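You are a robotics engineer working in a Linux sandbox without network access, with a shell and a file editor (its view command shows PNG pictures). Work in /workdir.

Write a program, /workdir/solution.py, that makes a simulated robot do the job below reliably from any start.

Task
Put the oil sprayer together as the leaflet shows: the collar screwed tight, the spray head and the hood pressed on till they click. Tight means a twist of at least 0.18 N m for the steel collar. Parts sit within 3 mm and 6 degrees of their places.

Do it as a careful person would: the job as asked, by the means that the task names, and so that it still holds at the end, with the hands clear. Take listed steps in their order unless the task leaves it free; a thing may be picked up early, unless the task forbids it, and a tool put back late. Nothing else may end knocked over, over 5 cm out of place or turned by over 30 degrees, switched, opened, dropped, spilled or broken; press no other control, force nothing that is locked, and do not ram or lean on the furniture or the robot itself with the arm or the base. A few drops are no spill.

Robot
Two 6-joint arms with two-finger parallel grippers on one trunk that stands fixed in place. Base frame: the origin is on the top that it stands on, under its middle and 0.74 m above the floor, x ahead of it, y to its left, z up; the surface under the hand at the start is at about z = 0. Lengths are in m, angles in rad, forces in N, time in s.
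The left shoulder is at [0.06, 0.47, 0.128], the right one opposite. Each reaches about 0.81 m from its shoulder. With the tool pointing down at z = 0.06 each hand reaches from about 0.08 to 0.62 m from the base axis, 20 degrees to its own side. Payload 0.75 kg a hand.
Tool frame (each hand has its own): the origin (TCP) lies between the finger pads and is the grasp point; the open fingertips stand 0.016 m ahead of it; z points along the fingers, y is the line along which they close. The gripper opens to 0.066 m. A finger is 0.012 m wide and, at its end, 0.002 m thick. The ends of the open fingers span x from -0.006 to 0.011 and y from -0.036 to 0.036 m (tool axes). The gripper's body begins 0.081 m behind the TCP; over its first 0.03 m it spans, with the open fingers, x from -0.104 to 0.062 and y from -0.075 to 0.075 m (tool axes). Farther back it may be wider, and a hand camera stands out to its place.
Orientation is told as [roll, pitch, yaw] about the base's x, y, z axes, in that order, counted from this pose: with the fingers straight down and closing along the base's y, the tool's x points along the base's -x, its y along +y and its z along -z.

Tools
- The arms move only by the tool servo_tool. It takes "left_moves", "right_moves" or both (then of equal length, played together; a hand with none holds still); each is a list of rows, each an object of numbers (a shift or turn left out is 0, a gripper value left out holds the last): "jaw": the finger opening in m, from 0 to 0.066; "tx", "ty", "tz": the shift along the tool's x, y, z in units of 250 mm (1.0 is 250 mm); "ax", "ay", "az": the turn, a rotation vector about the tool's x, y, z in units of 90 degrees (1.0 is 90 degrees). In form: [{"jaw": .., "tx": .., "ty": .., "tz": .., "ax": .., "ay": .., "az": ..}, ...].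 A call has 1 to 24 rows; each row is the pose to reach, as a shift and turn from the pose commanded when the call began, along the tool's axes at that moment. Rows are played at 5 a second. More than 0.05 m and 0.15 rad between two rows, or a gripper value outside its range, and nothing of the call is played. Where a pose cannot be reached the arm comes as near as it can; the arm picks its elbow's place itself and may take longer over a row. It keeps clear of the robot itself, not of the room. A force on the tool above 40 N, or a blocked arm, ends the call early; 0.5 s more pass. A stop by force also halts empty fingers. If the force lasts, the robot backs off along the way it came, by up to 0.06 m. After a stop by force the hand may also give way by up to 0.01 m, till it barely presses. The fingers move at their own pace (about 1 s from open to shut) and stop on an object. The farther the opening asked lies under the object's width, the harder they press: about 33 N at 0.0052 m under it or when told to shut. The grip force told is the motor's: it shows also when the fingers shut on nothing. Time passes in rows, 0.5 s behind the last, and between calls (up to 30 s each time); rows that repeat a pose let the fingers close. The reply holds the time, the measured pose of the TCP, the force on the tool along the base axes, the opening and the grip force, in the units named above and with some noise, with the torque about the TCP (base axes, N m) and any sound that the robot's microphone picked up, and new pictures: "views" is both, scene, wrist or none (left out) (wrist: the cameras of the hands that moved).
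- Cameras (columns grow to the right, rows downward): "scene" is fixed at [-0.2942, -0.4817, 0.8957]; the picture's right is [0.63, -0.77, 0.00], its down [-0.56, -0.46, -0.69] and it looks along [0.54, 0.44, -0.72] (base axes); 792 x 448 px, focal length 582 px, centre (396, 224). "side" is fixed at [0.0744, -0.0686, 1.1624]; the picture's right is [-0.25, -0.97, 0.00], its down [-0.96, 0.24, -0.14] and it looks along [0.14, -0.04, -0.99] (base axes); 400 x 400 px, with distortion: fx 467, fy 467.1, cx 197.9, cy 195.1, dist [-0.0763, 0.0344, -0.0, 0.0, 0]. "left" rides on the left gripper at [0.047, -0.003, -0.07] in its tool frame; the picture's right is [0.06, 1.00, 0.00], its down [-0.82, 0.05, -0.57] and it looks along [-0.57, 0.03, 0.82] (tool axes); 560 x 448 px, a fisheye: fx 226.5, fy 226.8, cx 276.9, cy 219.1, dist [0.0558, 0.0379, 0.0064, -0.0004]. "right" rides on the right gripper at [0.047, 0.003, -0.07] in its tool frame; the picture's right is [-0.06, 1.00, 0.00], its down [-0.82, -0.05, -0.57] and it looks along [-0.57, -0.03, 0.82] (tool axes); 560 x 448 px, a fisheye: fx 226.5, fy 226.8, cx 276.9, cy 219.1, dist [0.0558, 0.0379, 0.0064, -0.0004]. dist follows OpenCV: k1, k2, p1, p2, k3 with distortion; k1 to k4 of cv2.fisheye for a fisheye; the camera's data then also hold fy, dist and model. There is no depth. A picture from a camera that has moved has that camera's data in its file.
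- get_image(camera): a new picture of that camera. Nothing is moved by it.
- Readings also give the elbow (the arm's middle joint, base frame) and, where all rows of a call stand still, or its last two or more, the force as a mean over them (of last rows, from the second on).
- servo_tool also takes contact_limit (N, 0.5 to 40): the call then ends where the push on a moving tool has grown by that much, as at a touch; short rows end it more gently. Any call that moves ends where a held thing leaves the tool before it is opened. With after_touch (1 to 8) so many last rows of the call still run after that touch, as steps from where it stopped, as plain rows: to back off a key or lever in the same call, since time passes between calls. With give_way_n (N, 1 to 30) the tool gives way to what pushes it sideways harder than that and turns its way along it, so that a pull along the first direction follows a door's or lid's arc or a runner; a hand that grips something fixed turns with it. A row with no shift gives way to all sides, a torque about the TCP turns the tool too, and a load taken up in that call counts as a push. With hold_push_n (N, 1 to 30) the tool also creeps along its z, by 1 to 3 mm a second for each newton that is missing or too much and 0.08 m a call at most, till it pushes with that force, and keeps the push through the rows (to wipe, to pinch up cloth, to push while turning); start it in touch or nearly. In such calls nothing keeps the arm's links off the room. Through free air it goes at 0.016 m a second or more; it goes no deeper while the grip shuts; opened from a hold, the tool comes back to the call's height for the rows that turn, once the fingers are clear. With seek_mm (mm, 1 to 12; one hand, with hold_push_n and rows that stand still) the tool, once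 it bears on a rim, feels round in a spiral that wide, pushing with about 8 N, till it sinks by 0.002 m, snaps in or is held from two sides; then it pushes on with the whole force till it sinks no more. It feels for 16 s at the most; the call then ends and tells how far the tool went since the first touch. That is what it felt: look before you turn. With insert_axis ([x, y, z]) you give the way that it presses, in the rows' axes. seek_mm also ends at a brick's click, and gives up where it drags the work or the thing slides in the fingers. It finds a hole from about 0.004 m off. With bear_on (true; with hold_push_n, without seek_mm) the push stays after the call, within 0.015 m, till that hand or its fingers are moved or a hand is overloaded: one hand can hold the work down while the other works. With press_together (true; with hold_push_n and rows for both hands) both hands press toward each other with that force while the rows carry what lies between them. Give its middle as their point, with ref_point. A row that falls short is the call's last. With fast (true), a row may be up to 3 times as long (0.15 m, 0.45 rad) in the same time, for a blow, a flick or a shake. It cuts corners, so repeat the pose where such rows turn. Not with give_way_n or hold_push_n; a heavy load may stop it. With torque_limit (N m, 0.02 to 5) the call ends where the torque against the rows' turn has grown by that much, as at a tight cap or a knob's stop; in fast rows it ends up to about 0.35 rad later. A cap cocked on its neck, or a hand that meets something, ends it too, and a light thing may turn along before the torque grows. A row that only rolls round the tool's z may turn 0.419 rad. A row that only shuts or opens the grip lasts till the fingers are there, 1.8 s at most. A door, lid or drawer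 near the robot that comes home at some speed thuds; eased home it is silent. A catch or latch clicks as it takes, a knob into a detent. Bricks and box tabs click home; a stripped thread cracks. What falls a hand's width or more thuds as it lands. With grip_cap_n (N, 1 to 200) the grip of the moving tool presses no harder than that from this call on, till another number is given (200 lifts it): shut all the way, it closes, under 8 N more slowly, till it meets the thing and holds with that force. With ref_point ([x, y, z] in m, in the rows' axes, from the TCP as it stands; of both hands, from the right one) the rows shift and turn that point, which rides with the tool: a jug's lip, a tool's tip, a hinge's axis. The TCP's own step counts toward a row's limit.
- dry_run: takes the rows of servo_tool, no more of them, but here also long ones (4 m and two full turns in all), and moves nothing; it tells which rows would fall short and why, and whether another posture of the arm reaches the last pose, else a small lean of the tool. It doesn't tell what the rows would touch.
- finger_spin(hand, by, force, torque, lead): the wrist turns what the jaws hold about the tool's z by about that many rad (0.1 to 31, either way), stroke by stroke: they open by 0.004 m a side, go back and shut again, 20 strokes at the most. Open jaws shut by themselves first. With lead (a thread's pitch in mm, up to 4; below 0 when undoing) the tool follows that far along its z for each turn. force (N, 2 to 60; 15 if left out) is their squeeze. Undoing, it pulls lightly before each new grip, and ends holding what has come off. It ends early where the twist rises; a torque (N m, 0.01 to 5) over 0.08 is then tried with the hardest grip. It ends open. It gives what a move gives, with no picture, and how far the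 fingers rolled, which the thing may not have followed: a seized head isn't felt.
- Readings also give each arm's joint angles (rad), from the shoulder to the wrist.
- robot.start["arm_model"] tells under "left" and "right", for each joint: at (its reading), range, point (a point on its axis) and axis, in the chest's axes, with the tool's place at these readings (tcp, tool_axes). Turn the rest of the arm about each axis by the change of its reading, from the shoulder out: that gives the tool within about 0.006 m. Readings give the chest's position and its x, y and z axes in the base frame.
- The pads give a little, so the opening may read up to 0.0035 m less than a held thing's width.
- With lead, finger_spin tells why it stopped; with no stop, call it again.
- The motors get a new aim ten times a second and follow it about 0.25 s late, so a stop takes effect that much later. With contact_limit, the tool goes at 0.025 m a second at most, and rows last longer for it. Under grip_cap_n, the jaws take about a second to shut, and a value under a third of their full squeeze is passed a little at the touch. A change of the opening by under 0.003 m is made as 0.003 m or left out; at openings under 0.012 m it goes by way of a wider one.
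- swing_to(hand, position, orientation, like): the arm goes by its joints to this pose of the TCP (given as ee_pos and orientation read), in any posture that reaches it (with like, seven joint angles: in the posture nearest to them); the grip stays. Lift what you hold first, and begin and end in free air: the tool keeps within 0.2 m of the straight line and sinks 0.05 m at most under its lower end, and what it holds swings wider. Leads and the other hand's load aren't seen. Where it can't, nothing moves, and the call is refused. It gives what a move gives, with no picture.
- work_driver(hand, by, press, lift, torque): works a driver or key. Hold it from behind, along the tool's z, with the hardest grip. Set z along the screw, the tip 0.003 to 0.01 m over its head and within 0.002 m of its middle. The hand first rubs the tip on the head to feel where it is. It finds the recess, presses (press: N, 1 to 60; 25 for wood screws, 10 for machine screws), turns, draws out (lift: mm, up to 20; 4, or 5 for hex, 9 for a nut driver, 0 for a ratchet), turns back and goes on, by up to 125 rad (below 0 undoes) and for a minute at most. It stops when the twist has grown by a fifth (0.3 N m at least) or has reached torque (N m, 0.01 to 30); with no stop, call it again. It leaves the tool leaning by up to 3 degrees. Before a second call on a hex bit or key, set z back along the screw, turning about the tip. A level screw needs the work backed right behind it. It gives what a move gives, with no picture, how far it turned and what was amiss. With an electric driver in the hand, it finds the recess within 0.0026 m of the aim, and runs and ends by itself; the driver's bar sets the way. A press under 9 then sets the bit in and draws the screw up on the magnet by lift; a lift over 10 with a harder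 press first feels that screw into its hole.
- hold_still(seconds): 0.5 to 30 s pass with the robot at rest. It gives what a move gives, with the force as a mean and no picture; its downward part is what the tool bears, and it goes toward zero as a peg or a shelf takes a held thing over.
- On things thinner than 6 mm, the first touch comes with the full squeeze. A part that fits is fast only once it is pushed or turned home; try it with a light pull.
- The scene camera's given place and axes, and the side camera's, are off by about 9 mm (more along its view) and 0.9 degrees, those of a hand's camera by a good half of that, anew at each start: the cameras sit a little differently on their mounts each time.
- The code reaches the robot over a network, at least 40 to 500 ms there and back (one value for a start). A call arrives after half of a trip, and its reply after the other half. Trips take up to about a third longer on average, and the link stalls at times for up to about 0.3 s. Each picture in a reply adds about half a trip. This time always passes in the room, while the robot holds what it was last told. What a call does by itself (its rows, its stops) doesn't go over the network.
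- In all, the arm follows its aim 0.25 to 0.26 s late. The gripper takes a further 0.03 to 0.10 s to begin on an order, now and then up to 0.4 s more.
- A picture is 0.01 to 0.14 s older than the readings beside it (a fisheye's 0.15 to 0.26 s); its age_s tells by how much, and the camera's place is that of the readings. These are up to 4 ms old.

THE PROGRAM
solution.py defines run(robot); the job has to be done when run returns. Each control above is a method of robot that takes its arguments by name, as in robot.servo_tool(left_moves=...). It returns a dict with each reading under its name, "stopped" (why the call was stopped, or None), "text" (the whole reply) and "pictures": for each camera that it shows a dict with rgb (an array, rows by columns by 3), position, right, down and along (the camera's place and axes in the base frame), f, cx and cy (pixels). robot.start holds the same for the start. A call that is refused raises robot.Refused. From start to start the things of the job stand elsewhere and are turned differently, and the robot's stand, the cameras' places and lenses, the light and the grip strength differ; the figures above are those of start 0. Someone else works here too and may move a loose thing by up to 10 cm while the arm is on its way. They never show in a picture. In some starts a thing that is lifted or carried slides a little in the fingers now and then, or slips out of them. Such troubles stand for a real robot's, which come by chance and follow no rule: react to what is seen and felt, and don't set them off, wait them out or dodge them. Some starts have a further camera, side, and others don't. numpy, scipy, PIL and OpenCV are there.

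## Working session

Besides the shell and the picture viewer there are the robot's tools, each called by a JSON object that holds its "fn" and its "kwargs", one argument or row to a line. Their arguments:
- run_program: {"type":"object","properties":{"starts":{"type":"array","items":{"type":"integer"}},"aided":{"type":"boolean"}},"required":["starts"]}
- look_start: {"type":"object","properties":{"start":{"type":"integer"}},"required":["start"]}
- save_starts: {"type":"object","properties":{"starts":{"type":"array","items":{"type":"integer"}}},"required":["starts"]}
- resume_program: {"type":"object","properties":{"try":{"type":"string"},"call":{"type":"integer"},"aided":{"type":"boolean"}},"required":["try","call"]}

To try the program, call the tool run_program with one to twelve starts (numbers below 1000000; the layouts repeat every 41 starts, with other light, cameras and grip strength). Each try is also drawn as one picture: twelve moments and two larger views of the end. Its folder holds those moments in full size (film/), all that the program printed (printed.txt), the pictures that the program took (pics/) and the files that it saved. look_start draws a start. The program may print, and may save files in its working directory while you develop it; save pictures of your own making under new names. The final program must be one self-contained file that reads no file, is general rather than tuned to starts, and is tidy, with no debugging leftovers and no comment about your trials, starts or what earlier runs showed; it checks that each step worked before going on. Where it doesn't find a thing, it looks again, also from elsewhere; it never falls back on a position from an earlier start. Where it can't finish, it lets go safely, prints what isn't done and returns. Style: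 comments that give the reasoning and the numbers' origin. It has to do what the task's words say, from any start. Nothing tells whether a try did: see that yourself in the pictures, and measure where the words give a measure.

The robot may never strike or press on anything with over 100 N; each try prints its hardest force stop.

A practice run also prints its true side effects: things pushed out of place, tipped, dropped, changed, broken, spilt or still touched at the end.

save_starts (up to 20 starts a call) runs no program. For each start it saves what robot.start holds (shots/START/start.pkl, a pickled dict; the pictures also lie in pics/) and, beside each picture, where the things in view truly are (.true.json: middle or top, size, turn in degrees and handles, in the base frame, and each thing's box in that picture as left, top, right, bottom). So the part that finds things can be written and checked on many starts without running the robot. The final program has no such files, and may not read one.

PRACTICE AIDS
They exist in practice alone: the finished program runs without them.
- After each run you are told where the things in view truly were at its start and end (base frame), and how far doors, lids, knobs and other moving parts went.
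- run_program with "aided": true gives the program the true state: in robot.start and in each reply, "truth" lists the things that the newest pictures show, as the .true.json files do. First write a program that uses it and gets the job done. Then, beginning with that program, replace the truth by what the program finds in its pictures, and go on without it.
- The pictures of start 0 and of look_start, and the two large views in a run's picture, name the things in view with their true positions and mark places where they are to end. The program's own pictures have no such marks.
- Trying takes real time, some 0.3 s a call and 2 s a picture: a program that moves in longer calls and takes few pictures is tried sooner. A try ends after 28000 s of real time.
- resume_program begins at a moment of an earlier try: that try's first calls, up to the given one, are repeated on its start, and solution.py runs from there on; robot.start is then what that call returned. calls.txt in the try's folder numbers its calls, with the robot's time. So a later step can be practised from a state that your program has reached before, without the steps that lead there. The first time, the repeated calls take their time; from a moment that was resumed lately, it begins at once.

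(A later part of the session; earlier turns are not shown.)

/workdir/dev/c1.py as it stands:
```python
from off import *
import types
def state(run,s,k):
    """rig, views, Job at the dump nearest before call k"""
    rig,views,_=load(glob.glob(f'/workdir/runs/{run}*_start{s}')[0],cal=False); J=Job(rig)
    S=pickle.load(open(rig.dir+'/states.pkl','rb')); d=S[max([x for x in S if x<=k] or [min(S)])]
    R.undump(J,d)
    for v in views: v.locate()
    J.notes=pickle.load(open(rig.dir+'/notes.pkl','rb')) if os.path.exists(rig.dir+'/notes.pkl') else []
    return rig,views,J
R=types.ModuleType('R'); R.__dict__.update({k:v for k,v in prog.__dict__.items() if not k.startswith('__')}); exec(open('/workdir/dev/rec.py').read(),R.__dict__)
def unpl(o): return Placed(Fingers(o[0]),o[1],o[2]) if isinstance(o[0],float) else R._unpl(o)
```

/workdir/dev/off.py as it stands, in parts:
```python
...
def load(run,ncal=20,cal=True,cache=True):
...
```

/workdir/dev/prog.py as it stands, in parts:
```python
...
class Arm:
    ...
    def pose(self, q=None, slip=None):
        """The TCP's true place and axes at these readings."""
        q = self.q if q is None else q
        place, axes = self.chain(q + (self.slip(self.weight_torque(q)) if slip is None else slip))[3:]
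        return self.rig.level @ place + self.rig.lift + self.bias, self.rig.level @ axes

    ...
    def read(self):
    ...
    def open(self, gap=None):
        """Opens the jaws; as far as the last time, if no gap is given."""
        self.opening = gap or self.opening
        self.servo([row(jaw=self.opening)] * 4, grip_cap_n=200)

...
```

{"fn": "run_program", "kwargs": {
  "starts": [200,203,206,207,208,209,210]
}}

```text
start 200: the program ran to its end; ended at 804 s after 314 calls; force stops 0; side effects: none; picture: runs/045_start200/film.png
truly, at the start (base frame, m): glass sprayer bottle middle [0.168, -0.062, 0.068], turned 14.0 degrees; steel filter tube middle [0.297, 0.116, 0.059], turned -41.0 degrees; white spray pump middle [0.225, 0.051, 0.023], turned -78.0 degrees; steel collar middle [0.287, -0.08, 0.027], turned 102.0 degrees; green spray head middle [0.106, 0.044, 0.022], turned 19.0 degrees; pale green hood middle [0.279, -0.198, 0.032], turned 155.0 degrees; oil sprayer leaflet middle [0.469, 0.021, 0.133], turned -90.0 degrees; drying block middle [0.204, 0.144, 0.032], turned -89.0 degrees; small maple board middle [0.207, -0.021, 0.006], turned -89.0 degrees
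truly, at the end (base frame, m): glass sprayer bottle middle [0.249, -0.011, 0.068], turned 64.0 degrees; steel filter tube middle [0.25, -0.011, 0.079], turned -57.0 degrees; white spray pump middle [0.25, -0.011, 0.098], turned 1.0 degrees; steel collar middle [0.249, -0.011, 0.125], turned 51.0 degrees; green spray head middle [0.25, -0.012, 0.157], turned -58.0 degrees; pale green hood middle [0.249, -0.011, 0.152], turned -152.0 degrees; drying block middle [0.204, 0.144, 0.032], turned -89.0 degrees
Trouble: the right arm was stopped in row 12 (right hand): the held thing left the tool.
The oil sprayer is put together.

start 203: the program ran to its end; ended at 744 s after 289 calls; force stops 0; side effects: none; picture: runs/045_start203/film.png
truly, at the start (base frame, m): glass sprayer bottle middle [0.288, -0.206, 0.068], turned 55.0 degrees; steel filter tube middle [0.32, 0.196, 0.059], turned 125.0 degrees; white spray pump middle [0.348, 0.038, 0.023], turned -175.0 degrees; steel collar middle [0.24, -0.072, 0.027], turned 88.0 degrees; green spray head middle [0.147, -0.145, 0.022], turned -67.0 degrees; pale green hood middle [0.361, -0.074, 0.032], turned -19.0 degrees; drying block middle [0.247, 0.215, 0.032], turned -89.0 degrees; oil sprayer leaflet middle [0.525, 0.088, 0.133], turned -93.0 degrees
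truly, at the end (base frame, m): glass sprayer bottle middle [0.235, 0.014, 0.068], turned 84.0 degrees; steel filter tube middle [0.235, 0.014, 0.079], turned 54.0 degrees; white spray pump middle [0.235, 0.014, 0.098], turned -51.0 degrees; steel collar middle [0.235, 0.014, 0.125], turned 107.0 degrees; green spray head middle [0.235, 0.014, 0.157], turned -75.0 degrees; pale green hood middle [0.235, 0.014, 0.152], turned 29.0 degrees; drying block middle [0.247, 0.215, 0.032], turned -89.0 degrees; small maple board middle [0.249, 0.05, 0.006], turned -89.0 degrees
The oil sprayer is put together.

start 206: the program ran to its end; ended at 993 s after 412 calls; force stops 0; side effects: none; picture: runs/045_start206/film.png
truly, at the start (base frame, m): glass sprayer bottle middle [0.432, 0.243, 0.068], turned 58.0 degrees; steel filter tube middle [0.353, 0.064, 0.059], turned 164.0 degrees; white spray pump middle [0.446, -0.029, 0.023], turned 44.0 degrees; steel collar middle [0.436, -0.146, 0.027], turned -44.0 degrees; green spray head middle [0.229, -0.204, 0.022], turned -118.0 degrees; pale green hood middle [0.426, 0.092, 0.032], turned 34.0 degrees; drying block middle [0.346, 0.16, 0.032], turned -92.0 degrees; small maple board middle [0.342, -0.005, 0.006], turned -92.0 degrees; oil sprayer leaflet middle [0.618, 0.034, 0.133], turned -90.0 degrees
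truly, at the end (base frame, m): glass sprayer bottle middle [0.237, 0.007, 0.068], turned -76.0 degrees; steel filter tube middle [0.238, 0.008, 0.079], turned 150.0 degrees; white spray pump middle [0.237, 0.008, 0.098], turned 156.0 degrees; steel collar middle [0.237, 0.007, 0.125], turned -38.0 degrees; green spray head middle [0.238, 0.008, 0.157], turned 165.0 degrees; pale green hood middle [0.237, 0.007, 0.152], turned 78.0 degrees; drying block middle [0.346, 0.16, 0.032], turned -92.0 degrees
Trouble: the collar is not seen at its place.
Trouble: the bottle is not between the fingers.
The oil sprayer is put together.

start 207: the program ran to its end; ended at 916 s after 366 calls; force stops 0; side effects: none; picture: runs/045_start207/film.png
truly, at the start (base frame, m): glass sprayer bottle middle [0.318, 0.0, 0.068], turned -90.0 degrees; steel filter tube middle [0.331, -0.153, 0.059], turned 97.0 degrees; white spray pump middle [0.42, 0.209, 0.023], turned 171.0 degrees; steel collar middle [0.465, -0.032, 0.027], turned -123.0 degrees; green spray head middle [0.199, -0.107, 0.01], turned 160.0 degrees; pale green hood middle [0.44, -0.197, 0.032], turned 150.0 degrees; drying block middle [0.358, 0.165, 0.032], turned -90.0 degrees; small maple board middle [0.358, 0.0, 0.006], turned -90.0 degrees; oil sprayer leaflet middle [0.613, 0.0, 0.133], turned -90.0 degrees
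truly, at the end (base frame, m): glass sprayer bottle middle [0.256, 0.006, 0.068], turned -90.0 degrees; steel filter tube middle [0.256, 0.006, 0.079], turned 106.0 degrees; white spray pump middle [0.256, 0.006, 0.098], turned -35.0 degrees; steel collar middle [0.256, 0.006, 0.125], turned -72.0 degrees; green spray head middle [0.256, 0.006, 0.157], turned -80.0 degrees; pale green hood middle [0.256, 0.006, 0.152], turned 180.0 degrees; drying block middle [0.358, 0.165, 0.032], turned -90.0 degrees
Trouble: the pump is not between the fingers.
The oil sprayer is put together.

start 208: the program ran to its end; ended at 745 s after 286 calls; force stops 0; side effects: none; picture: runs/045_start208/film.png
truly, at the start (base frame, m): glass sprayer bottle middle [0.213, 0.005, 0.068], turned -23.0 degrees; steel filter tube middle [0.317, 0.032, 0.059], turned 179.0 degrees; white spray pump middle [0.303, 0.241, 0.023], turned 0.0 degrees; steel collar middle [0.365, 0.123, 0.027], turned -72.0 degrees; green spray head middle [0.174, -0.137, 0.022], turned -23.0 degrees; pale green hood middle [0.262, -0.172, 0.032], turned -154.0 degrees; drying block middle [0.251, 0.218, 0.032], turned -92.0 degrees; oil sprayer leaflet middle [0.524, 0.166, 0.133], turned -92.0 degrees; small maple board middle [0.246, 0.053, 0.006], turned -92.0 degrees
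truly, at the end (base frame, m): glass sprayer bottle middle [0.214, -0.001, 0.068], turned -29.0 degrees; steel filter tube middle [0.215, -0.001, 0.079], turned -85.0 degrees; white spray pump middle [0.215, -0.001, 0.098], turned -32.0 degrees; steel collar middle [0.214, -0.001, 0.125], turned 61.0 degrees; green spray head middle [0.215, -0.001, 0.157], turned 67.0 degrees; pale green hood middle [0.214, -0.001, 0.152], turned -168.0 degrees; drying block middle [0.251, 0.218, 0.032], turned -92.0 degrees; oil sprayer leaflet middle [0.524, 0.166, 0.133], turned -92.0 degrees; small maple board middle [0.246, 0.053, 0.006], turned -92.0 degrees
The oil sprayer is put together.

start 209: the program ran to its end; ended at 664 s after 287 calls; force stops 0; side effects: none; picture: runs/045_start209/film.png
truly, at the start (base frame, m): glass sprayer bottle middle [0.265, -0.186, 0.068], turned 103.0 degrees; steel filter tube middle [0.355, 0.051, 0.059], turned -40.0 degrees; white spray pump middle [0.363, -0.111, 0.023], turned -94.0 degrees; steel collar middle [0.289, -0.304, 0.027], turned -58.0 degrees; green spray head middle [0.214, -0.299, 0.022], turned 93.0 degrees; pale green hood middle [0.36, -0.287, 0.032], turned -11.0 degrees; herb rub tin middle [0.038, 0.665, 0.012], turned -79.0 degrees; small maple board middle [0.302, -0.102, 0.006], turned -90.0 degrees
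truly, at the end (base frame, m): glass sprayer bottle middle [0.203, 0.007, 0.068], turned 119.0 degrees; steel filter tube middle [0.204, 0.006, 0.079], turned -31.0 degrees; white spray pump middle [0.204, 0.006, 0.098], turned -102.0 degrees; steel collar middle [0.203, 0.007, 0.125], turned -98.0 degrees; green spray head middle [0.204, 0.006, 0.157], turned 118.0 degrees; pale green hood middle [0.203, 0.007, 0.152], turned 3.0 degrees; small maple board middle [0.302, -0.102, 0.006], turned -90.0 degrees; herb rub tin middle [0.038, 0.665, 0.012], turned -79.0 degrees; drying block middle [0.303, 0.063, 0.032], turned -90.0 degrees
The oil sprayer is put together.

start 210: the program ran to its end; ended at 674 s after 275 calls; force stops 0; side effects: none; picture: runs/045_start210/film.png
truly, at the start (base frame, m): glass sprayer bottle middle [0.163, -0.06, 0.068], turned -116.0 degrees; steel filter tube middle [0.29, 0.135, 0.059], turned 130.0 degrees; white spray pump middle [0.222, 0.002, 0.024], turned 108.0 degrees; steel collar middle [0.243, -0.067, 0.027], turned 41.0 degrees; green spray head middle [0.104, 0.094, 0.022], turned -80.0 degrees; pale green hood middle [0.25, -0.222, 0.032], turned 132.0 degrees; oil sprayer leaflet middle [0.464, -0.008, 0.133], turned -90.0 degrees; drying block middle [0.208, 0.165, 0.032], turned -90.0 degrees; small maple board middle [0.208, 0.0, 0.006], turned -90.0 degrees
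truly, at the end (base frame, m): glass sprayer bottle middle [0.198, 0.039, 0.068], turned -56.0 degrees; steel filter tube middle [0.199, 0.039, 0.079], turned 90.0 degrees; white spray pump middle [0.199, 0.039, 0.098], turned -40.0 degrees; steel collar middle [0.198, 0.039, 0.125], turned 16.0 degrees; green spray head middle [0.199, 0.039, 0.157], turned -125.0 degrees; pale green hood middle [0.198, 0.039, 0.152], turned 150.0 degrees; drying block middle [0.208, 0.165, 0.032], turned -90.0 degrees
The oil sprayer is put together.
```

```bash
cd /workdir; grep -E "CLOSE" runs/045_*/out.txt; for s in 200 206 207; do echo "== $s"; grep -B8 -A9 TROUBLE runs/045_start$s/out.txt | cut -c1-220; done
```

```text
runs/045_start206/out.txt:[235] CLOSE travel left {'bottle': '8mm@10/78'}
runs/045_start206/out.txt:[390] CLOSE travel right {'room': '5mm@110/120'}
runs/045_start208/out.txt:[108] CLOSE travel right {'room': '9mm@42/48'}
== 200
[48] search pump merit 0.345 ('lying', array([0.2282, 0.0519, 0.0249]), 0.46, dict_values([]))
[48] search collar merit 0.161 ('standing', array([ 0.2902, -0.0788,  0.0267]), 0.22, dict_values([]))
[48] bottle [(np.float64(23.9), None), (np.float64(20.8), array([0.2606, 0.0024])), (np.float64(40.8), array([ 0.2018, -0.0182])), (np.float64(29.0), array([ 0.1636, -0.0279])), (np.float64(21.6), array([0.3002, 0.0007])
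[48] move bottle cost 0.7 right 0.1035 [ 0.  0. -1.] to [0.2606 0.0024 0.1255]
[51] down bottle q 0.22 [0.9 0.1 1.2] tilt 0.0
[53] down bottle q 0.22 [-0.4 -0.1  0.6] tilt 0.0
[55] gripped right p [173.4 -61.2 127.6] gap 33.6
[57]    #57 servo_tool stopped=stopped in row 12 (right hand): the held thing left the tool; the commanded pose is now the measured one  {}
[57] TROUBLE the right arm was stopped in row 12 (right hand): the held thing left the tool
[101] search hood merit 0.584 ('standing', array([ 0.2821, -0.1969,  0.0328]), 0.53, dict_values([]))
[101] search spray head merit 0.319 ('standing', array([0.1076, 0.0444, 0.022 ]), 0.28, dict_values([]))
[101] search filter tube merit 0.611 ('standing', array([0.2987, 0.1164, 0.0604]), 0.45, dict_values([]))
[101] search bottle merit 0.070 ('standing', array([ 0.2464, -0.0073,  0.0689]), 0.16, dict_values([0.0]))
[101] search pump merit 0.317 ('lying', array([0.2282, 0.0516, 0.0251]), 0.44, dict_values([]))
[101] search collar merit 0.131 ('standing', array([ 0.2898, -0.0788,  0.0274]), 0.2, dict_values([]))
[101] mouth filter tube [-0.04 -0.    0.11  0.04  0.02  0.01 -0.14  0.09  0.08]
[101] bottle [(np.float64(19.7), None), (np.float64(20.5), array([0.2594, 0.0024])), (np.float64(40.7), array([ 0.2018, -0.0182])), (np.float64(28.7), array([ 0.1622, -0.0287])), (np.float64(21.3), array([ 0.3002, -0.000
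[101] mount filter tube cost 1.5 left 0.087 [-0.1736  0.     -0.9848]
== 206
[128] lower 0.056 [-0.2  1.4 55.5] [ 5.7  5.7 -1.7]
[129] lower 0.040 [-1.4 -1.5 37.9] [-3.7 -1.  -3.8]
[130] lower 0.028 [ 0.3  0.4 29.9] [-1.2 -0.3 -3.1]
[133] sight bottle q 0.23 [0.2 0.2 4. ] tilt 0.0
[134] sight bottle q 0.18 [-0.6  0.9  1.8] tilt 0.2
[135] mouth pump [-0.25]
[135] mount collar cost 1.2 right 0.0135 [-0.1736  0.     -0.9848]
[140] down collar q 0.03 [ 4.9 -1.9  0.3] tilt 0.0
[140] TROUBLE the collar is not seen at its place
[183] search hood merit 0.529 ('standing', array([0.4299, 0.0907, 0.0329]), 0.51, dict_values([]))
[183] search spray head merit 0.435 ('standing', array([ 0.2317, -0.2043,  0.0222]), 0.31, dict_values([]))
[183] search bottle merit 0.164 ('standing', array([0.2513, 0.0002, 0.0853]), 0.25, dict_values([0.0, 0.02, 0.027]))
[183] search collar merit 0.138 ('standing', array([ 0.422 , -0.0732,  0.0276]), 0.21, dict_values([]))
[183] bottle [(np.float64(6.6), None), (np.float64(10.0), array([0.2513, 0.0022])), (np.float64(10.8), array([0.2913, 0.0022])), (np.float64(10.1), array([ 0.2513, -0.0378])), (np.float64(12.4), array([0.3304, 0.0006]))]
[183] mount collar cost 1.2 right 0.0135 [ 0.  0. -1.]
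[186] down collar q 0.23 [-0.8  0.4  0.3] tilt 0.0
[188] down collar q 0.24 [-0.  -0.   0.2] tilt 0.0
[193] gripped right p [423.7 -70.   39.8] gap 42.9
--
[217] poised [ -0.4  -0.7 120.4]
[218] lower 0.109 [  0.3   1.4 107.1] [-2.1 -6.9 -5.1]
[219] lower 0.104 [  0.    0.  105.8] [2. 3. 0.]
[222] sight bottle q 0.04 [2.5 1.5 2.7] tilt 0.2
[223] sight bottle q 0.09 [2.7 1.5 2. ] tilt 0.5
[223] screw cost 2.8 right [0.2478 0.0021 0.0842] [ 0.8844 -0.464  -0.0508]
[231] sight bottle q 0.09 [-3.4  0.3  3.6] tilt 0.1
[233] holds left p [247.7   1.1  83.3] gap 46.4
[233] TROUBLE the bottle is not between the fingers
[235] CLOSE travel left {'bottle': '8mm@10/78'}
[277] search hood merit 0.499 ('standing', array([0.4296, 0.0905, 0.0328]), 0.49, dict_values([]))
[277] search spray head merit 0.473 ('standing', array([ 0.2312, -0.2047,  0.0219]), 0.33, dict_values([]))
[277] search bottle merit 0.097 ('standing', array([0.2405, 0.0054, 0.0852]), 0.14, dict_values([0.0, 0.02, 0.027, 0.1045]))
[277] search collar merit 0.007 ('lying', array([ 0.5051, -0.0637,  0.0216]), 0.03, dict_values([]))
[277] on bottle collar 0.1045 False
[277] bottle [(np.float64(5.3), None), (np.float64(9.0), array([0.2513, 0.0022])), (np.float64(9.7), array([0.2906, 0.0024])), (np.float64(9.3), array([ 0.2513, -0.0378])), (np.float64(11.1), array([0.3302, 0.0007]))]
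[277] screw cost 2.8 right [0.2386 0.0089 0.0842] [ 0.4679 -0.8823 -0.0508]
[282] sight bottle q 0.17 [-0.8  0.4  3.4] tilt 0.3
== 207
[102] sight bottle q 0.17 [-1.  -0.   4.1] tilt 0.8
[103] sight bottle q 0.19 [-1.4 -1.7  2.1] tilt 0.0
[104] mouth filter tube [1.6]
[104] mount pump cost 3.6 left 0.099 [-0.6428  0.     -0.766 ]
[108]    #108 servo_tool stopped=None  {'left hand out of reach, approached as far as the arm can': "row 14 (row 14: the arm can't take that pose from this posture; short by 0.004 m and 0.052 rad)"}
[111] down pump q 0.39 [-3.6  1.1 -2.6] tilt 1.3
[113] down pump q 0.39 [-0.3 -0.1 -0.6] tilt 0.1
[116] gripped left p [416.  255.4  35.9] gap 30.6
[116] TROUBLE the pump is not between the fingers
[162] search hood merit 0.494 ('standing', array([ 0.4351, -0.1973,  0.0329]), 0.47, dict_values([]))
[162] search spray head merit 0.478 ('standing', array([ 0.194 , -0.1075,  0.0104]), 0.34, dict_values([]))
[162] search bottle merit 0.159 ('standing', array([0.2514, 0.0012, 0.0701]), 0.22, dict_values([0.0, 0.02]))
[162] search pump merit 0.165 ('lying', array([0.4162, 0.2083, 0.024 ]), 0.27, dict_values([]))
[162] search collar merit 0.172 ('standing', array([ 0.4604, -0.0324,  0.028 ]), 0.24, dict_values([]))
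[162] mouth pump [2.25 2.03 1.9  1.53 2.25 1.28 1.76 2.02 2.18 1.34 1.58]
[162] bottle [(np.float64(10.8), None), (np.float64(14.3), array([0.2513, 0.0022])), (np.float64(14.7), array([0.2913, 0.0022])), (np.float64(16.0), array([0.3304, 0.0006])), (np.float64(14.4), array([ 0.2513, -0.0378]))
[162] mount pump cost 3.7 left 0.099 [ 0.5    0.    -0.866]
[165] down pump q 0.31 [-4.1 -0.4  2.5] tilt 2.4
```

```bash
cd /workdir; sed -n '/^\[183\] mount/,/^\[233\] TROUBLE/p' runs/045_start206/out.txt | cut -c1-200; cat src/30_shapes.py | sed -n 1,225p
```

```text
[183] mount collar cost 1.2 right 0.0135 [ 0.  0. -1.]
[186] down collar q 0.23 [-0.8  0.4  0.3] tilt 0.0
[188] down collar q 0.24 [-0.  -0.   0.2] tilt 0.0
[193] gripped right p [423.7 -70.   39.8] gap 42.9
[195] lookouts 3.6 4.8 cost 6.5 6.6
[198] sight bottle q 0.13 [-1.7 -0.7  1.7] tilt 0.0
[202] sight bottle q 0.15 [-0.8 -1.1  1.4] tilt 0.1
[202] fingers [ 0.8  0.6 -3.1]
[202] watch2 collar q 0.23 [-0.7 -1.5  0.3] tilt 3.3
[202] neck q 0.20 [-0. -0. -0.]
[203] lower 0.149 [  0.6   0.6 140.5] [10.7 22.1  6.4]
[207] poised [  0.3   0.2 147.9]
[208] sight bottle q 0.17 [-0.6 -2.  -0.4] tilt 0.2
[208] fingers [-0.  -0.   1.7]
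[208] watch1 collar q 0.27 [0.1 0.  0.3] tilt 0.5
[208] off 0.5
[213] settle failed [  0.0647  -0.4382  -1.2319 -16.6512   3.9919  -0.684 ]
[213] poised [  0.    0.7 149.3]
[214] lower 0.136 [  0.2  -1.7 135. ] [-1.6 -2.5 -3.1]
[215] lower 0.122 [  1.1  -0.7 122.7] [ 0.4 -1.6 -1.8]
[217] poised [ -0.4  -0.7 120.4]
[218] lower 0.109 [  0.3   1.4 107.1] [-2.1 -6.9 -5.1]
[219] lower 0.104 [  0.    0.  105.8] [2. 3. 0.]
[222] sight bottle q 0.04 [2.5 1.5 2.7] tilt 0.2
[223] sight bottle q 0.09 [2.7 1.5 2. ] tilt 0.5
[223] screw cost 2.8 right [0.2478 0.0021 0.0842] [ 0.8844 -0.464  -0.0508]
[231] sight bottle q 0.09 [-3.4  0.3  3.6] tilt 0.1
[233] holds left p [247.7   1.1  83.3] gap 46.4
[233] TROUBLE the bottle is not between the fingers

# ---------------------------------------------------------------- the things' shapes

BOARD_TOP = 0.012


class Lathe:
    """A turned part. Its own z runs up its axis from the middle of its foot."""

    def __init__(self, name, profile, rings=(), slope=0.0, glass=False, bends=()):
        """profile: its outside as (height, radius) in mm, from the foot up; rings: further
        circles that show, such as a bore's rim; slope: of its axis when it lies (rad);
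        bends: those of a glass's profile that show, and then only on its silhouette."""
        self.part, self.name, self.slope, self.glass = self, name, slope, glass
        self.profile = np.array(profile) / 1000
        self.rings = np.array(list(bends if glass else profile) + list(rings)) / 1000
        self.bends = self.rings[:len(bends), 0]
        self.walls = np.array([np.r_[a, b] for a, b in zip(self.profile, self.profile[1:]) if b[0] > a[0]])
        self.length, self.radius = self.profile.max(0)

    def distance(self, points):
        """From points to the part's outside; below 0 within it."""
        low, r_low, high, r_high = self.walls.T[:, :, None]
        height = np.clip(points[:, 2], low, high)
        out = norm(points[:, :2]) - r_low - (r_high - r_low) * (height - low) / (high - low)
        return np.where(height == points[:, 2], out, np.hypot(np.maximum(out, 0), points[:, 2] - height)).min(0)

    def meets(self, eye, points, reach=1.0):
        """Which rays from the eye through the points enter the part, within `reach` of their length."""
        low, r_low, high, r_high = self.walls.T[:, :, None]
        way = points - eye
        ends = (np.array([low + 0.0002, high - 0.0002]) - eye[2]) / (way[:, 2] + 1e-9)
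        first, last = np.maximum(ends.min(0), 0), np.minimum(ends.max(0), reach)
        nearest = np.clip(-(way[:, :2] @ eye[:2]) / (dot(way[:, :2], way[:, :2]) + 1e-12), first, last)
        at = eye + nearest[..., None] * way
        radius = r_low + (r_high - r_low) * (at[..., 2] - low) / (high - low)
        return ((first < last) & (norm(at[..., :2]) < radius - 0.0003)).any(0)

    def outline(self, eye, step):
        """The edges seen from the eye: points, the edges' directions, and on which side of
        each the part lies (1 or -1; 0 for an edge within the silhouette)."""
        points, along = [], []
        bearing = np.arctan2(eye[1], eye[0])
        for height, radius in self.rings:
            angle = bearing + np.linspace(0, 2 * np.pi, 2 * int(np.pi * radius / step) + 4, endpoint=False)
            points.append(np.c_[radius * np.cos(angle), radius * np.sin(angle), np.full(len(angle), height)])
            along.append(np.c_[-np.sin(angle), np.cos(angle), 0 * angle])
        for low, r_low, high, r_high in self.walls:
            cosine = (r_low + (eye[2] - low) * (r_high - r_low) / (high - low)) / (norm(eye[:2]) + 1e-9)
            for angle in bearing + np.arccos(cosine) * np.array([1, -1]) if abs(cosine) < 1 else ():
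                a, b = (np.array([r * np.cos(angle), r * np.sin(angle), h]) for h, r in ((low, r_low), (high, r_high)))
                count = int(norm(cross(b - a, unit(a - eye))) / step)
                points.append(a + (np.arange(count)[:, None] + 0.5) / max(count, 1) * (b - a))
                along.append(np.tile(unit(b - a), (count, 1)))
        points, along = np.concatenate(points), np.concatenate(along)
        aside = 0.001 * unit(cross(along, points - eye))
        inside = 1.0 * self.meets(eye, points + aside, 9) - self.meets(eye, points - aside, 9)
        hidden = np.isin(points[:, 2], self.bends) & (inside == 0) if self.glass else self.meets(eye, points)
        return points[~hidden], along[~hidden], inside[~hidden]


class Stack:
    """The bottle with the parts that are on it, each with the height of its foot."""

    def __init__(self, seats):
        self.part, self.name, self.seats = BOTTLE, BOTTLE.name, {BOTTLE: 0.0, **seats}
        self.length = max(seat + part.length for part, seat in self.seats.items())

    def distance(self, points):
        return np.min([part.distance(points - seat * UP) for part, seat in self.seats.items()], 0)

    def meets(self, eye, points, reach=1.0, but=None):
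        return np.any([part.meets(eye - seat * UP, points - seat * UP, reach) & (part is not but) & (not part.glass)
                       for part, seat in self.seats.items()], 0)

    def outline(self, eye, step):
        edges = []
        for part, seat in self.seats.items():
            points, along, inside = part.outline(eye - seat * UP, step)
            seen = ~self.meets(eye, points + seat * UP, but=part)
            edges.append((points[seen] + seat * UP, along[seen], inside[seen]))
        return [np.concatenate(column) for column in zip(*edges)]


class Fingers:
    """A hand's two fingers, in its tool frame, as the other hand's camera sees them."""

    length = 0.0

    def __init__(self, gap):
        self.gap = gap

    def meets(self, eye, points, margin=0.0008):
        at = points + np.arange(0, 0.09, 0.0007)[:, None, None] * unit(eye - points)
        z, x0, x1, y0, y1 = np.array([(z, x0, x1, *ys) for z, x0, x1, ys in FINGER[::-1]]).T
        x0, x1, y0, y1 = (np.interp(at[..., 2], z, edge) for edge in (x0, x1, y0, y1))
        out = np.abs(at[..., 1]) - self.gap / 2
        return (np.min([z[-1] - at[..., 2], at[..., 0] - x0, x1 - at[..., 0], out - y0, y1 - out], 0) > -margin).any(0)

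    def outline(self, eye, step):
        """The tips, and the four edges that run straight from each for 51 mm."""
        points, along = [], []
        for side in (1, -1):
            tip, _, root = (FINGER_CORNERS[:3] + [0, self.gap / 2, 0]) * [1, side, 1]
            for a, b in (*zip(tip, root), tip[[1, 3]]):
                points.append(np.linspace(a, b, int(norm(b - a) / step) + 2)[1:-1])
                along.append(np.tile(unit(b - a), (len(points[-1]), 1)))
        points, along = np.concatenate(points), np.concatenate(along)
        seen = ~self.meets(eye, points, -0.0004)
        return points[seen], along[seen], np.zeros(seen.sum())


class Slab:
    """The flat top of the board or the block, with its holes. Its own y is its long way."""

    def __init__(self, name, width, depth, height, corner=0.0, holes=(), pale=0):
        """corner: radius of its corners; pale: 1 if it is paler than what lies round it."""
        self.name, self.half, self.length = name, np.array([width, depth]) / 2, height
        self.corner, self.holes, self.pale = corner, holes, pale

    def distance(self, points):
        out = np.c_[np.abs(points[:, :2]) - self.half, points[:, 2] - self.length]
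        return norm(np.maximum(out, 0)) + np.minimum(out.max(1), 0)

    def meets(self, eye, points):
        corner = np.r_[self.half, self.length]
        ends = (np.array([-corner, corner])[:, None] - eye) / (points - eye + 1e-9)
        return np.maximum(ends.min(0).max(1), 0) < np.minimum(ends.max(0).min(1), 1)

    def outline(self, eye, step):
        points, along = [], []
        for k in range(4):
            out, long = self.half[::(-1) ** k]
            run = np.linspace(-1, 1, int(long / step)) * (long - self.corner)
            points.append(np.c_[0 * run + out, run, 0 * run + self.length] @ rz(k * np.pi / 2).T)
            along.append(np.tile(rz(k * np.pi / 2)[:, 1], (len(run), 1)))
        for y, radius in self.holes:
            angle = np.linspace(0, 2 * np.pi, int(6 * radius / step) + 4, endpoint=False)
            points.append(np.c_[radius * np.cos(angle), y + radius * np.sin(angle), 0 * angle + self.length])
            along.append(np.c_[-np.sin(angle), np.cos(angle), 0 * angle])
        points = np.concatenate(points)
        return points, np.concatenate(along), np.full(len(points), self.pale)


# Measured in side views of each part held before a hand camera.
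BOTTLE = Lathe("bottle", [(0, 26), (83, 26), (96, 17), (112, 17)],
               [(112, 16.5), (112, 14), (101, 17.5), (3, 23.3)], glass=True, bends=[(0, 26), (83, 26)])
NECK = Lathe("bottle's top", [(60, 26), (83, 26), (96, 17), (112, 17)], [(112, 16.5), (112, 14), (101, 17.5)], glass=True)
FILTER = Lathe("filter tube", [(0, 12.8), (92, 12.8), (92, 16.5), (94, 16.5)], [(93.5, 9.6)], slope=0.042)
PUMP = Lathe("pump", [(0, 2.8), (50, 2.8), (50, 3.5), (56, 8.4), (87, 8.4), (87, 16.3), (89.5, 16.3), (89.5, 8),
                      (105, 8), (105, 3.7), (117, 3.7)], slope=0.157)
COLLAR = Lathe("collar", [(0, 22), (20.5, 21.5), (20.5, 14.5), (29, 14.2)], [(29, 10.2), (0, 18.5)])
HEAD = Lathe("spray head", [(0, 10), (18.5, 9.8), (19.5, 8.9)], [(0, 4)])
HOOD = Lathe("hood", [(0, 19), (38.5, 19), (40.5, 17.5)], [(0, 15.2)])
PARTS = [BOTTLE, FILTER, PUMP, COLLAR, HEAD, HOOD]
INNER, CAPS = (FILTER, PUMP), (HEAD, HOOD)
# Heights of a part's foot over the bottle's foot, from side views: where it meets an edge
# that it has to pass, where it comes to rest by its weight, and where it is home.
EDGES = {FILTER: [0.112], PUMP: [0.114, 0.064], COLLAR: [0.144, 0.1165], HEAD: [0.144], HOOD: [0.155, 0.1275]}
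ENTRY = {part: edges[0] for part, edges in EDGES.items()}
REST = {FILTER: 0.02, PUMP: 0.027, COLLAR: 0.1045, HEAD: 0.143, HOOD: 0.124}
HOME = {FILTER: 0.02, PUMP: 0.027, COLLAR: 0.0985, HEAD: 0.1355, HOOD: 0.1195}
BOARD = Slab("board", 0.28, 0.56, BOARD_TOP, corner=0.02, pale=1)
BLOCK = Slab("drying block", 0.06, 0.15, 0.04, holes=[(-0.04, 0.013), (0.04, 0.0035)])


class Placed:
    """A shape somewhere: its origin and its axes, in the base frame or in a tool's."""

    def __init__(self, shape, origin, axes, quality=0.0):
        self.shape, self.origin, self.axes, self.quality = shape, np.array(origin, float), axes, quality
        self.axis = axes[:, 2]

    def at(self, height):
        return self.origin + height * self.axis

    @property
    def middle(self):
        return self.at(self.shape.length / 2)

    def moved(self, shift):
        return Placed(self.shape, self.origin + shift, self.axes, self.quality)

    def swung(self, swing, pivot):
        return Placed(self.shape, pivot + turn(swing) @ (self.origin - pivot), turn(swing) @ self.axes, self.quality)

    def flipped(self):
        return Placed(self.shape, self.at(self.shape.length), self.axes @ ry(np.pi), self.quality)

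    def distance(self, points):
        return self.shape.distance(self.local(points))

    def local(self, points):
        return (points - self.origin) @ self.axes

    def carried(self, place, axes):
        """From a tool's frame to the base frame, the tool being at this pose."""
        return Placed(self.shape, place + axes @ self.origin, axes @ self.axes, self.quality)

    def gripped(self, place, axes):
        """From the base frame to that of a tool at this pose."""
        return self.carried(-axes.T @ place, axes.T)


STANDING, LYING, INVERTED = "standing", "lying", "upside down"


def way_of(thing):
    return LYING if abs(thing.axis[2]) < 0.5 else STANDING if thing.axis[2] > 0 else INVERTED


def yaw_of(thing):
    return np.arctan2(thing.axis[1], thing.axis[0]) if way_of(thing) == LYING else 0.0


def resting(shape, way, spot, yaw=0.0):
    """A shape at rest with its middle over a spot (x, y, height of what it rests on)."""
    tilt, lift = 0.0 if way == STANDING else np.pi, shape.length / 2
    if way == LYING:
        tilt = np.pi / 2 - shape.part.slope
        height, radius = shape.part.profile.T
        lift = (radius * np.sin(tilt) + (shape.length / 2 - height) * np.cos(tilt)).max()
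    axes = rz(yaw) @ ry(tilt)
    return Placed(shape, spot + lift * UP - shape.length / 2 * axes[:, 2], axes)
```

```bash
cd /workdir/dev; cat k3.py; python3 k3.py 045:206:202,208,222,223,231; ls ../runs/045_start206/film
```

```text
from c1 import *
ims=[];lab=[]
for a in sys.argv[1:]:
    run,s,ks=a.split(':'); rig,views,J=state(run,s,999)
    for k in map(int,ks.split(',')):
        for kk,tag,name,seen,was,others,n in J.notes:
            if kk==k and tag=='sight':
                th=unpl(seen); v=[v for v in views if v.k==k][0]; v.locate(); v.free
                c=th.at(0.1)
                for cur in ([],[np.concatenate(outline_pts(th,v,0.003)),np.concatenate(outline_pts(unpl(was),v,0.006))]):
                    ims.append(crop(v,c,227*0.06/norm(v.centre-c),390,cur,1.1)[::-1,::-1].copy()); lab.append(f'{s} {k} {th.quality:.2f}')
show(ims,4,labels=lab)
00_0s.png
01_43s.png
02_67s.png
03_126s.png
04_163s.png
05_240s.png
06_306s.png
07_440s.png
08_551s.png
09_759s.png
10_889s.png
11_993s.png
```

View /workdir/v.png

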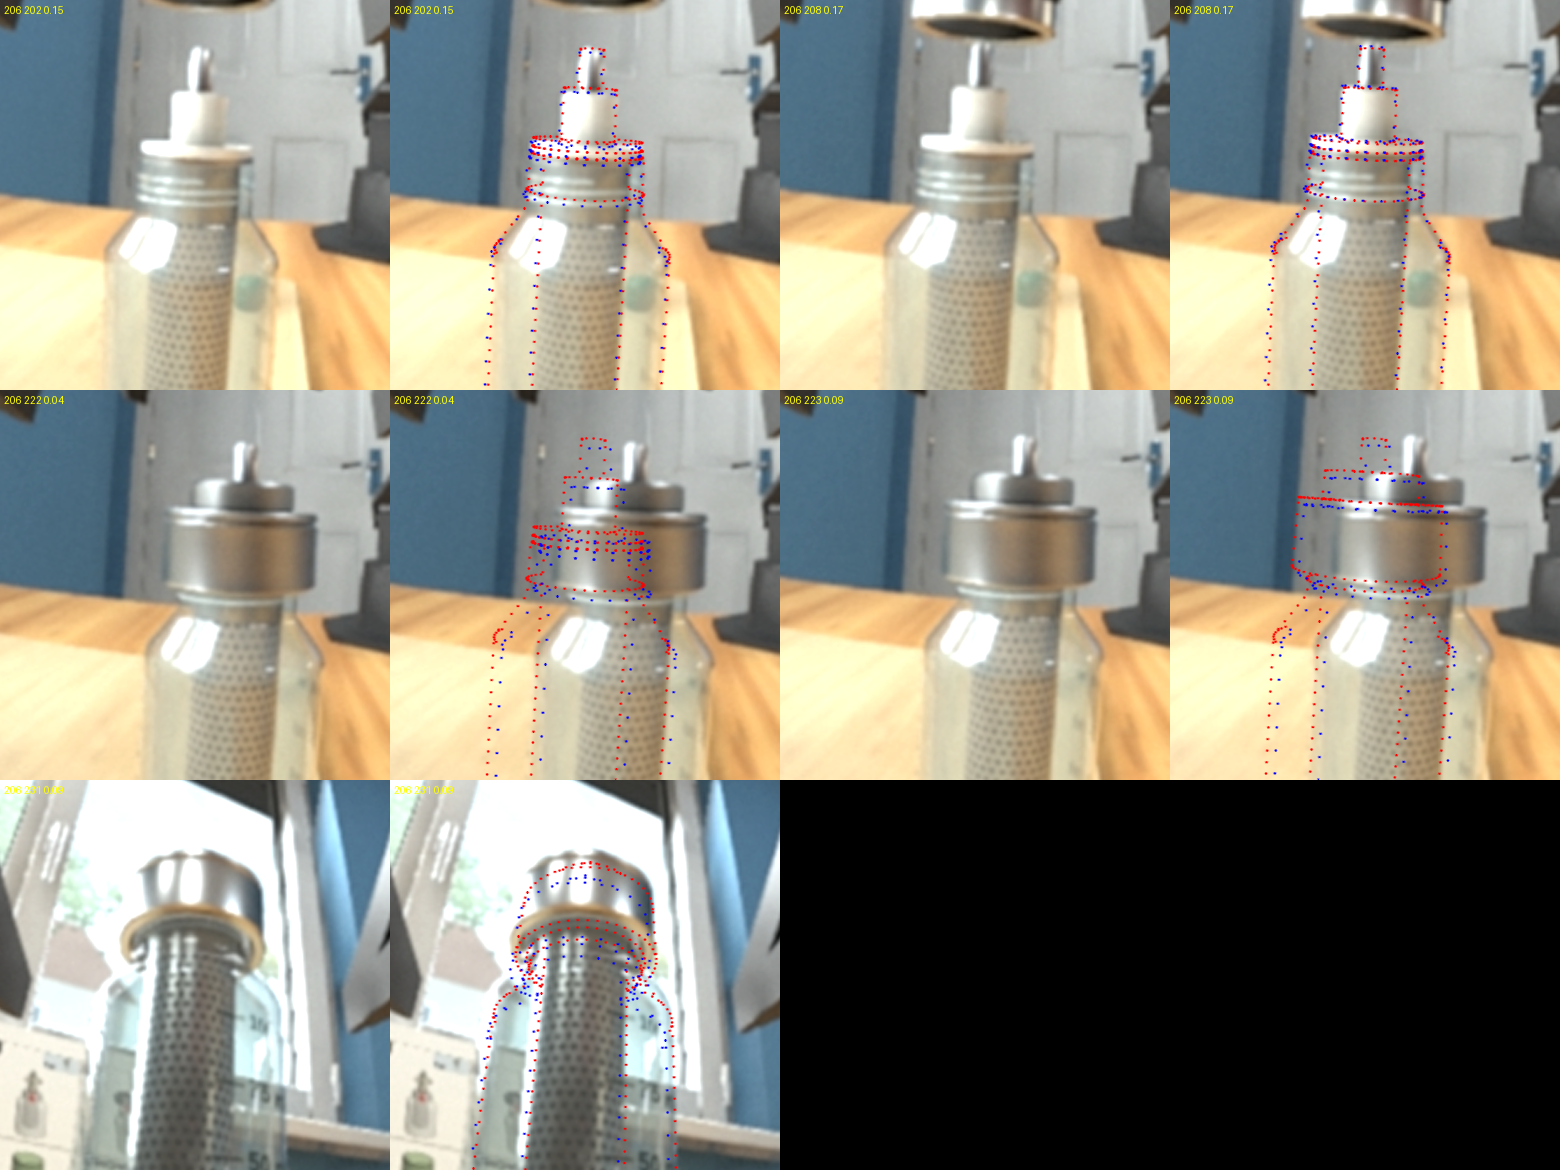

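```bash
cd /workdir/dev; cat > p3.py <<'EOF'
from c1 import *
rig,views,J=state('045',206,233)
log=pickle.load(open(rig.dir+'/log.pkl','rb'))
L,Rr=rig.arms
for k in range(202,223):
    rig.reply=log[k][2]
    for a in rig.arms: a.read()
    p,A=Rr.pose(); r=log[k][2]
    kw=log[k][1]
    n=len(kw.get('right_moves',[]))
    print(k,n,np.round(p*1000,1),'y',np.round(A[:,1],2),'z',np.round(A[:,2],3),'gap %.1f'%(Rr.gap*1000),np.round(Rr.q,3),Rr.force,r.get('heard'),r['time_s'])
EOF
python3 p3.py
```

```text
202 0 [252.7   2.6 200. ] y [-0.87  0.5  -0.01] z [ 0.013  0.007 -1.   ] gap 42.9 [1.187 0.569 0.836 0.004 1.733 0.103] [-1.2 -2.3 -1.8] None 487.1
203 6 [252.4   3.  180.2] y [-0.87  0.5  -0.  ] z [ 0.025  0.04  -0.999] gap 42.9 [1.187 0.524 0.978 0.005 1.599 0.103] [10.7 22.1  6.4] None 489.2
204 3 [251.6   1.3 190.2] y [-0.87  0.5  -0.  ] z [ 0.033  0.057 -0.998] gap 42.9 [1.188 0.502 0.983 0.004 1.598 0.104] [3.  5.9 2. ] None 490.6
205 3 [251.7   1.4 186. ] y [-0.87  0.5  -0.  ] z [ 0.034  0.055 -0.998] gap 42.9 [1.188 0.503 0.996 0.002 1.587 0.104] [-0.6 -3.2 -4.4] None 491.9
206 3 [250.8   1.7 186.6] y [-0.87  0.5   0.  ] z [ 0.031  0.057 -0.998] gap 42.9 [1.189 0.502 0.994 0.006 1.588 0.104] [ 1.1 -0.8 -4.1] None 493.2
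207 3 [251.9   2.1 187.8] y [-0.87  0.5  -0.  ] z [ 0.035  0.06  -0.998] gap 42.9 [1.188 0.502 0.992 0.004 1.587 0.104] [2.8 6.2 0.8] None 494.5
208 0 [251.9   2.2 187.9] y [-0.87  0.5  -0.  ] z [ 0.035  0.06  -0.998] gap 42.9 [1.188 0.502 0.991 0.004 1.587 0.104] [2.7 4.9 1. ] None 495.4
209 3 [250.5   2.9 185.9] y [-0.87  0.5   0.01] z [ 0.027  0.064 -0.998] gap 42.9 [1.187 0.501 0.999 0.013 1.579 0.103] [-2.7 -4.5 -4.6] None 496.9
210 3 [252.6   1.4 186.2] y [-0.87  0.5   0.01] z [ 0.026  0.062 -0.998] gap 42.9 [1.182 0.501 0.999 0.013 1.582 0.098] [-1.5 -3.6 -5.5] None 498.1
211 3 [251.2   0.8 186.7] y [-0.87  0.5   0.01] z [ 0.019  0.06  -0.998] gap 42.9 [1.182 0.5   0.998 0.019 1.588 0.098] [ -5.  -13.8  -9.7] None 499.4
212 3 [251.7   2.1 187. ] y [-0.87  0.5   0.01] z [ 0.022  0.067 -0.998] gap 42.9 [1.183 0.5   0.997 0.018 1.582 0.099] [2.6 6.3 2.7] None 500.8
213 3 [251.8   2.4 187.1] y [-0.87  0.49  0.01] z [ 0.023  0.069 -0.997] gap 42.9 [1.182 0.5   0.997 0.019 1.58  0.098] [-2.3 -4.5 -3.9] None 502.1
214 6 [252.1   0.5 172.7] y [-0.87  0.5   0.01] z [ 0.018  0.047 -0.999] gap 42.9 [1.182 0.509 1.03  0.015 1.56  0.1  ] [-1.6 -2.5 -3.1] None 504.0
215 6 [252.9   1.4 160.4] y [-0.87  0.5   0.01] z [ 0.021  0.049 -0.999] gap 42.9 [1.182 0.511 1.067 0.013 1.517 0.099] [ 0.4 -1.6 -1.8] None 505.9
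216 3 [252.    2.5 160.1] y [-0.87  0.5   0.01] z [ 0.017  0.056 -0.998] gap 42.9 [1.182 0.51  1.07  0.019 1.511 0.099] [1.7 3.1 0.8] None 507.2
217 3 [251.6   1.4 158.1] y [-0.87  0.5   0.01] z [ 0.014  0.051 -0.999] gap 42.9 [1.182 0.51  1.077 0.02  1.509 0.099] [ -6.7 -17.5  -8.7] None 508.5
218 6 [252.2   3.4 144.8] y [-0.87  0.5   0.01] z [ 0.017  0.05  -0.999] gap 42.9 [1.184 0.52  1.103 0.017 1.472 0.101] [-2.1 -6.9 -5.1] None 510.4
219 3 [251.9   2.1 143.5] y [-0.87  0.5   0.01] z [ 0.02   0.052 -0.998] gap 42.9 [1.184 0.513 1.12  0.014 1.461 0.102] [2. 3. 0.] None 511.7
220 4 [251.9   1.9 143.4] y [-0.87  0.5   0.01] z [ 0.019  0.051 -0.999] gap 66.1 [1.183 0.514 1.119 0.015 1.462 0.102] [ 4.  10.8  3.6] None 513.6
221 7 [252.1   1.9 191.4] y [-0.87  0.5  -0.  ] z [ 0.028  0.044 -0.999] gap 65.8 [1.187 0.519 0.95  0.004 1.629 0.106] [ -4.6 -14.3  -9.7] None 515.7
222 0 [252.1   2.  191.8] y [-0.87  0.5  -0.  ] z [ 0.028  0.045 -0.999] gap 65.8 [1.187 0.518 0.95  0.004 1.628 0.107] [ -5.1 -14.8  -8.3] None 516.5
```

```bash
cd /workdir; grep -h TROUBLE runs/0{3,4}*/out.txt | sed 's/^\[[0-9]*\] //' | sort | uniq -c | sort -rn; grep -E "TROUBLE the (collar is not seen on|bottle is not|collar does not go in)" runs/0{2,3,4}*/out.txt
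```

```text
     18 TROUBLE dropped on purpose
     10 TROUBLE the spray head does not go in
      9 TROUBLE there is no free way for the right arm
      9 TROUBLE the pump was not found
      9 TROUBLE the collar is not seen at its place
      4 TROUBLE the spray head is not between the fingers
      3 TROUBLE the spray head is not seen between the fingers
      3 TROUBLE the spray head is not seen at its place
      3 TROUBLE the pump cannot be taken where it is
      3 TROUBLE the hood is not seen at its place
      3 TROUBLE the collar is not seen on the bottle
      3 TROUBLE the bottle is not seen at its place
      2 TROUBLE the spray head is not seen on the bottle
      2 TROUBLE the filter tube is not seen at its place
      2 TROUBLE the bottle is not where it was
      1 TROUBLE there is no free way for the left arm
      1 TROUBLE the right arm was stopped in row 4 (right hand): the held thing left the tool
      1 TROUBLE the right arm was stopped in row 12 (right hand): the held thing left the tool
      1 TROUBLE the pump is not seen between the fingers
      1 TROUBLE the pump is not between the fingers
      1 TROUBLE the left arm was stopped in row 9 (left hand): the held thing left the tool
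      1 TROUBLE the left arm fell short
      1 TROUBLE the hood was not found
      1 TROUBLE the filter tube is not seen on the bottle
      1 TROUBLE the collar is not where it was
      1 TROUBLE the collar does not go in
      1 TROUBLE the bottle is not between the fingers
      1 TROUBLE a call was refused: row 2 steps farther than a row can; nothing moved
runs/023_start107/out.txt:[124] TROUBLE the bottle is not seen with the pump on it
runs/023_start107/out.txt:[234] TROUBLE the collar does not go in
runs/023_start108/out.txt:[104] TROUBLE the bottle is not seen with the filter tube on it
runs/023_start112/out.txt:[260] TROUBLE the bottle is not seen with the hood on it
runs/023_start114/out.txt:[171] TROUBLE the bottle is not seen with the collar on it
runs/023_start114/out.txt:[345] TROUBLE the bottle is not where it was
runs/023_start114/out.txt:[472] TROUBLE the bottle is not where it was
runs/023_start114/out.txt:[516] TROUBLE the bottle is not where it was
runs/023_start116/out.txt:[338] TROUBLE the bottle is not seen with the spray head on it
runs/030_start130/out.txt:[168] TROUBLE the collar is not seen on the bottle
runs/031_start136/out.txt:[75] TROUBLE the bottle is not where it was
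runs/031_start136/out.txt:[135] TROUBLE the bottle is not where it was
runs/033_start148/out.txt:[228] TROUBLE the bottle is not seen at its place
runs/035_start152/out.txt:[354] TROUBLE the collar does not go in
runs/041_start181/out.txt:[160] TROUBLE the collar is not seen on the bottle
runs/041_start183/out.txt:[180] TROUBLE the bottle is not seen at its place
runs/042_start188/out.txt:[173] TROUBLE the bottle is not seen at its place
runs/042_start188/out.txt:[253] TROUBLE the collar is not seen on the bottle
runs/045_start206/out.txt:[233] TROUBLE the bottle is not between the fingers
```

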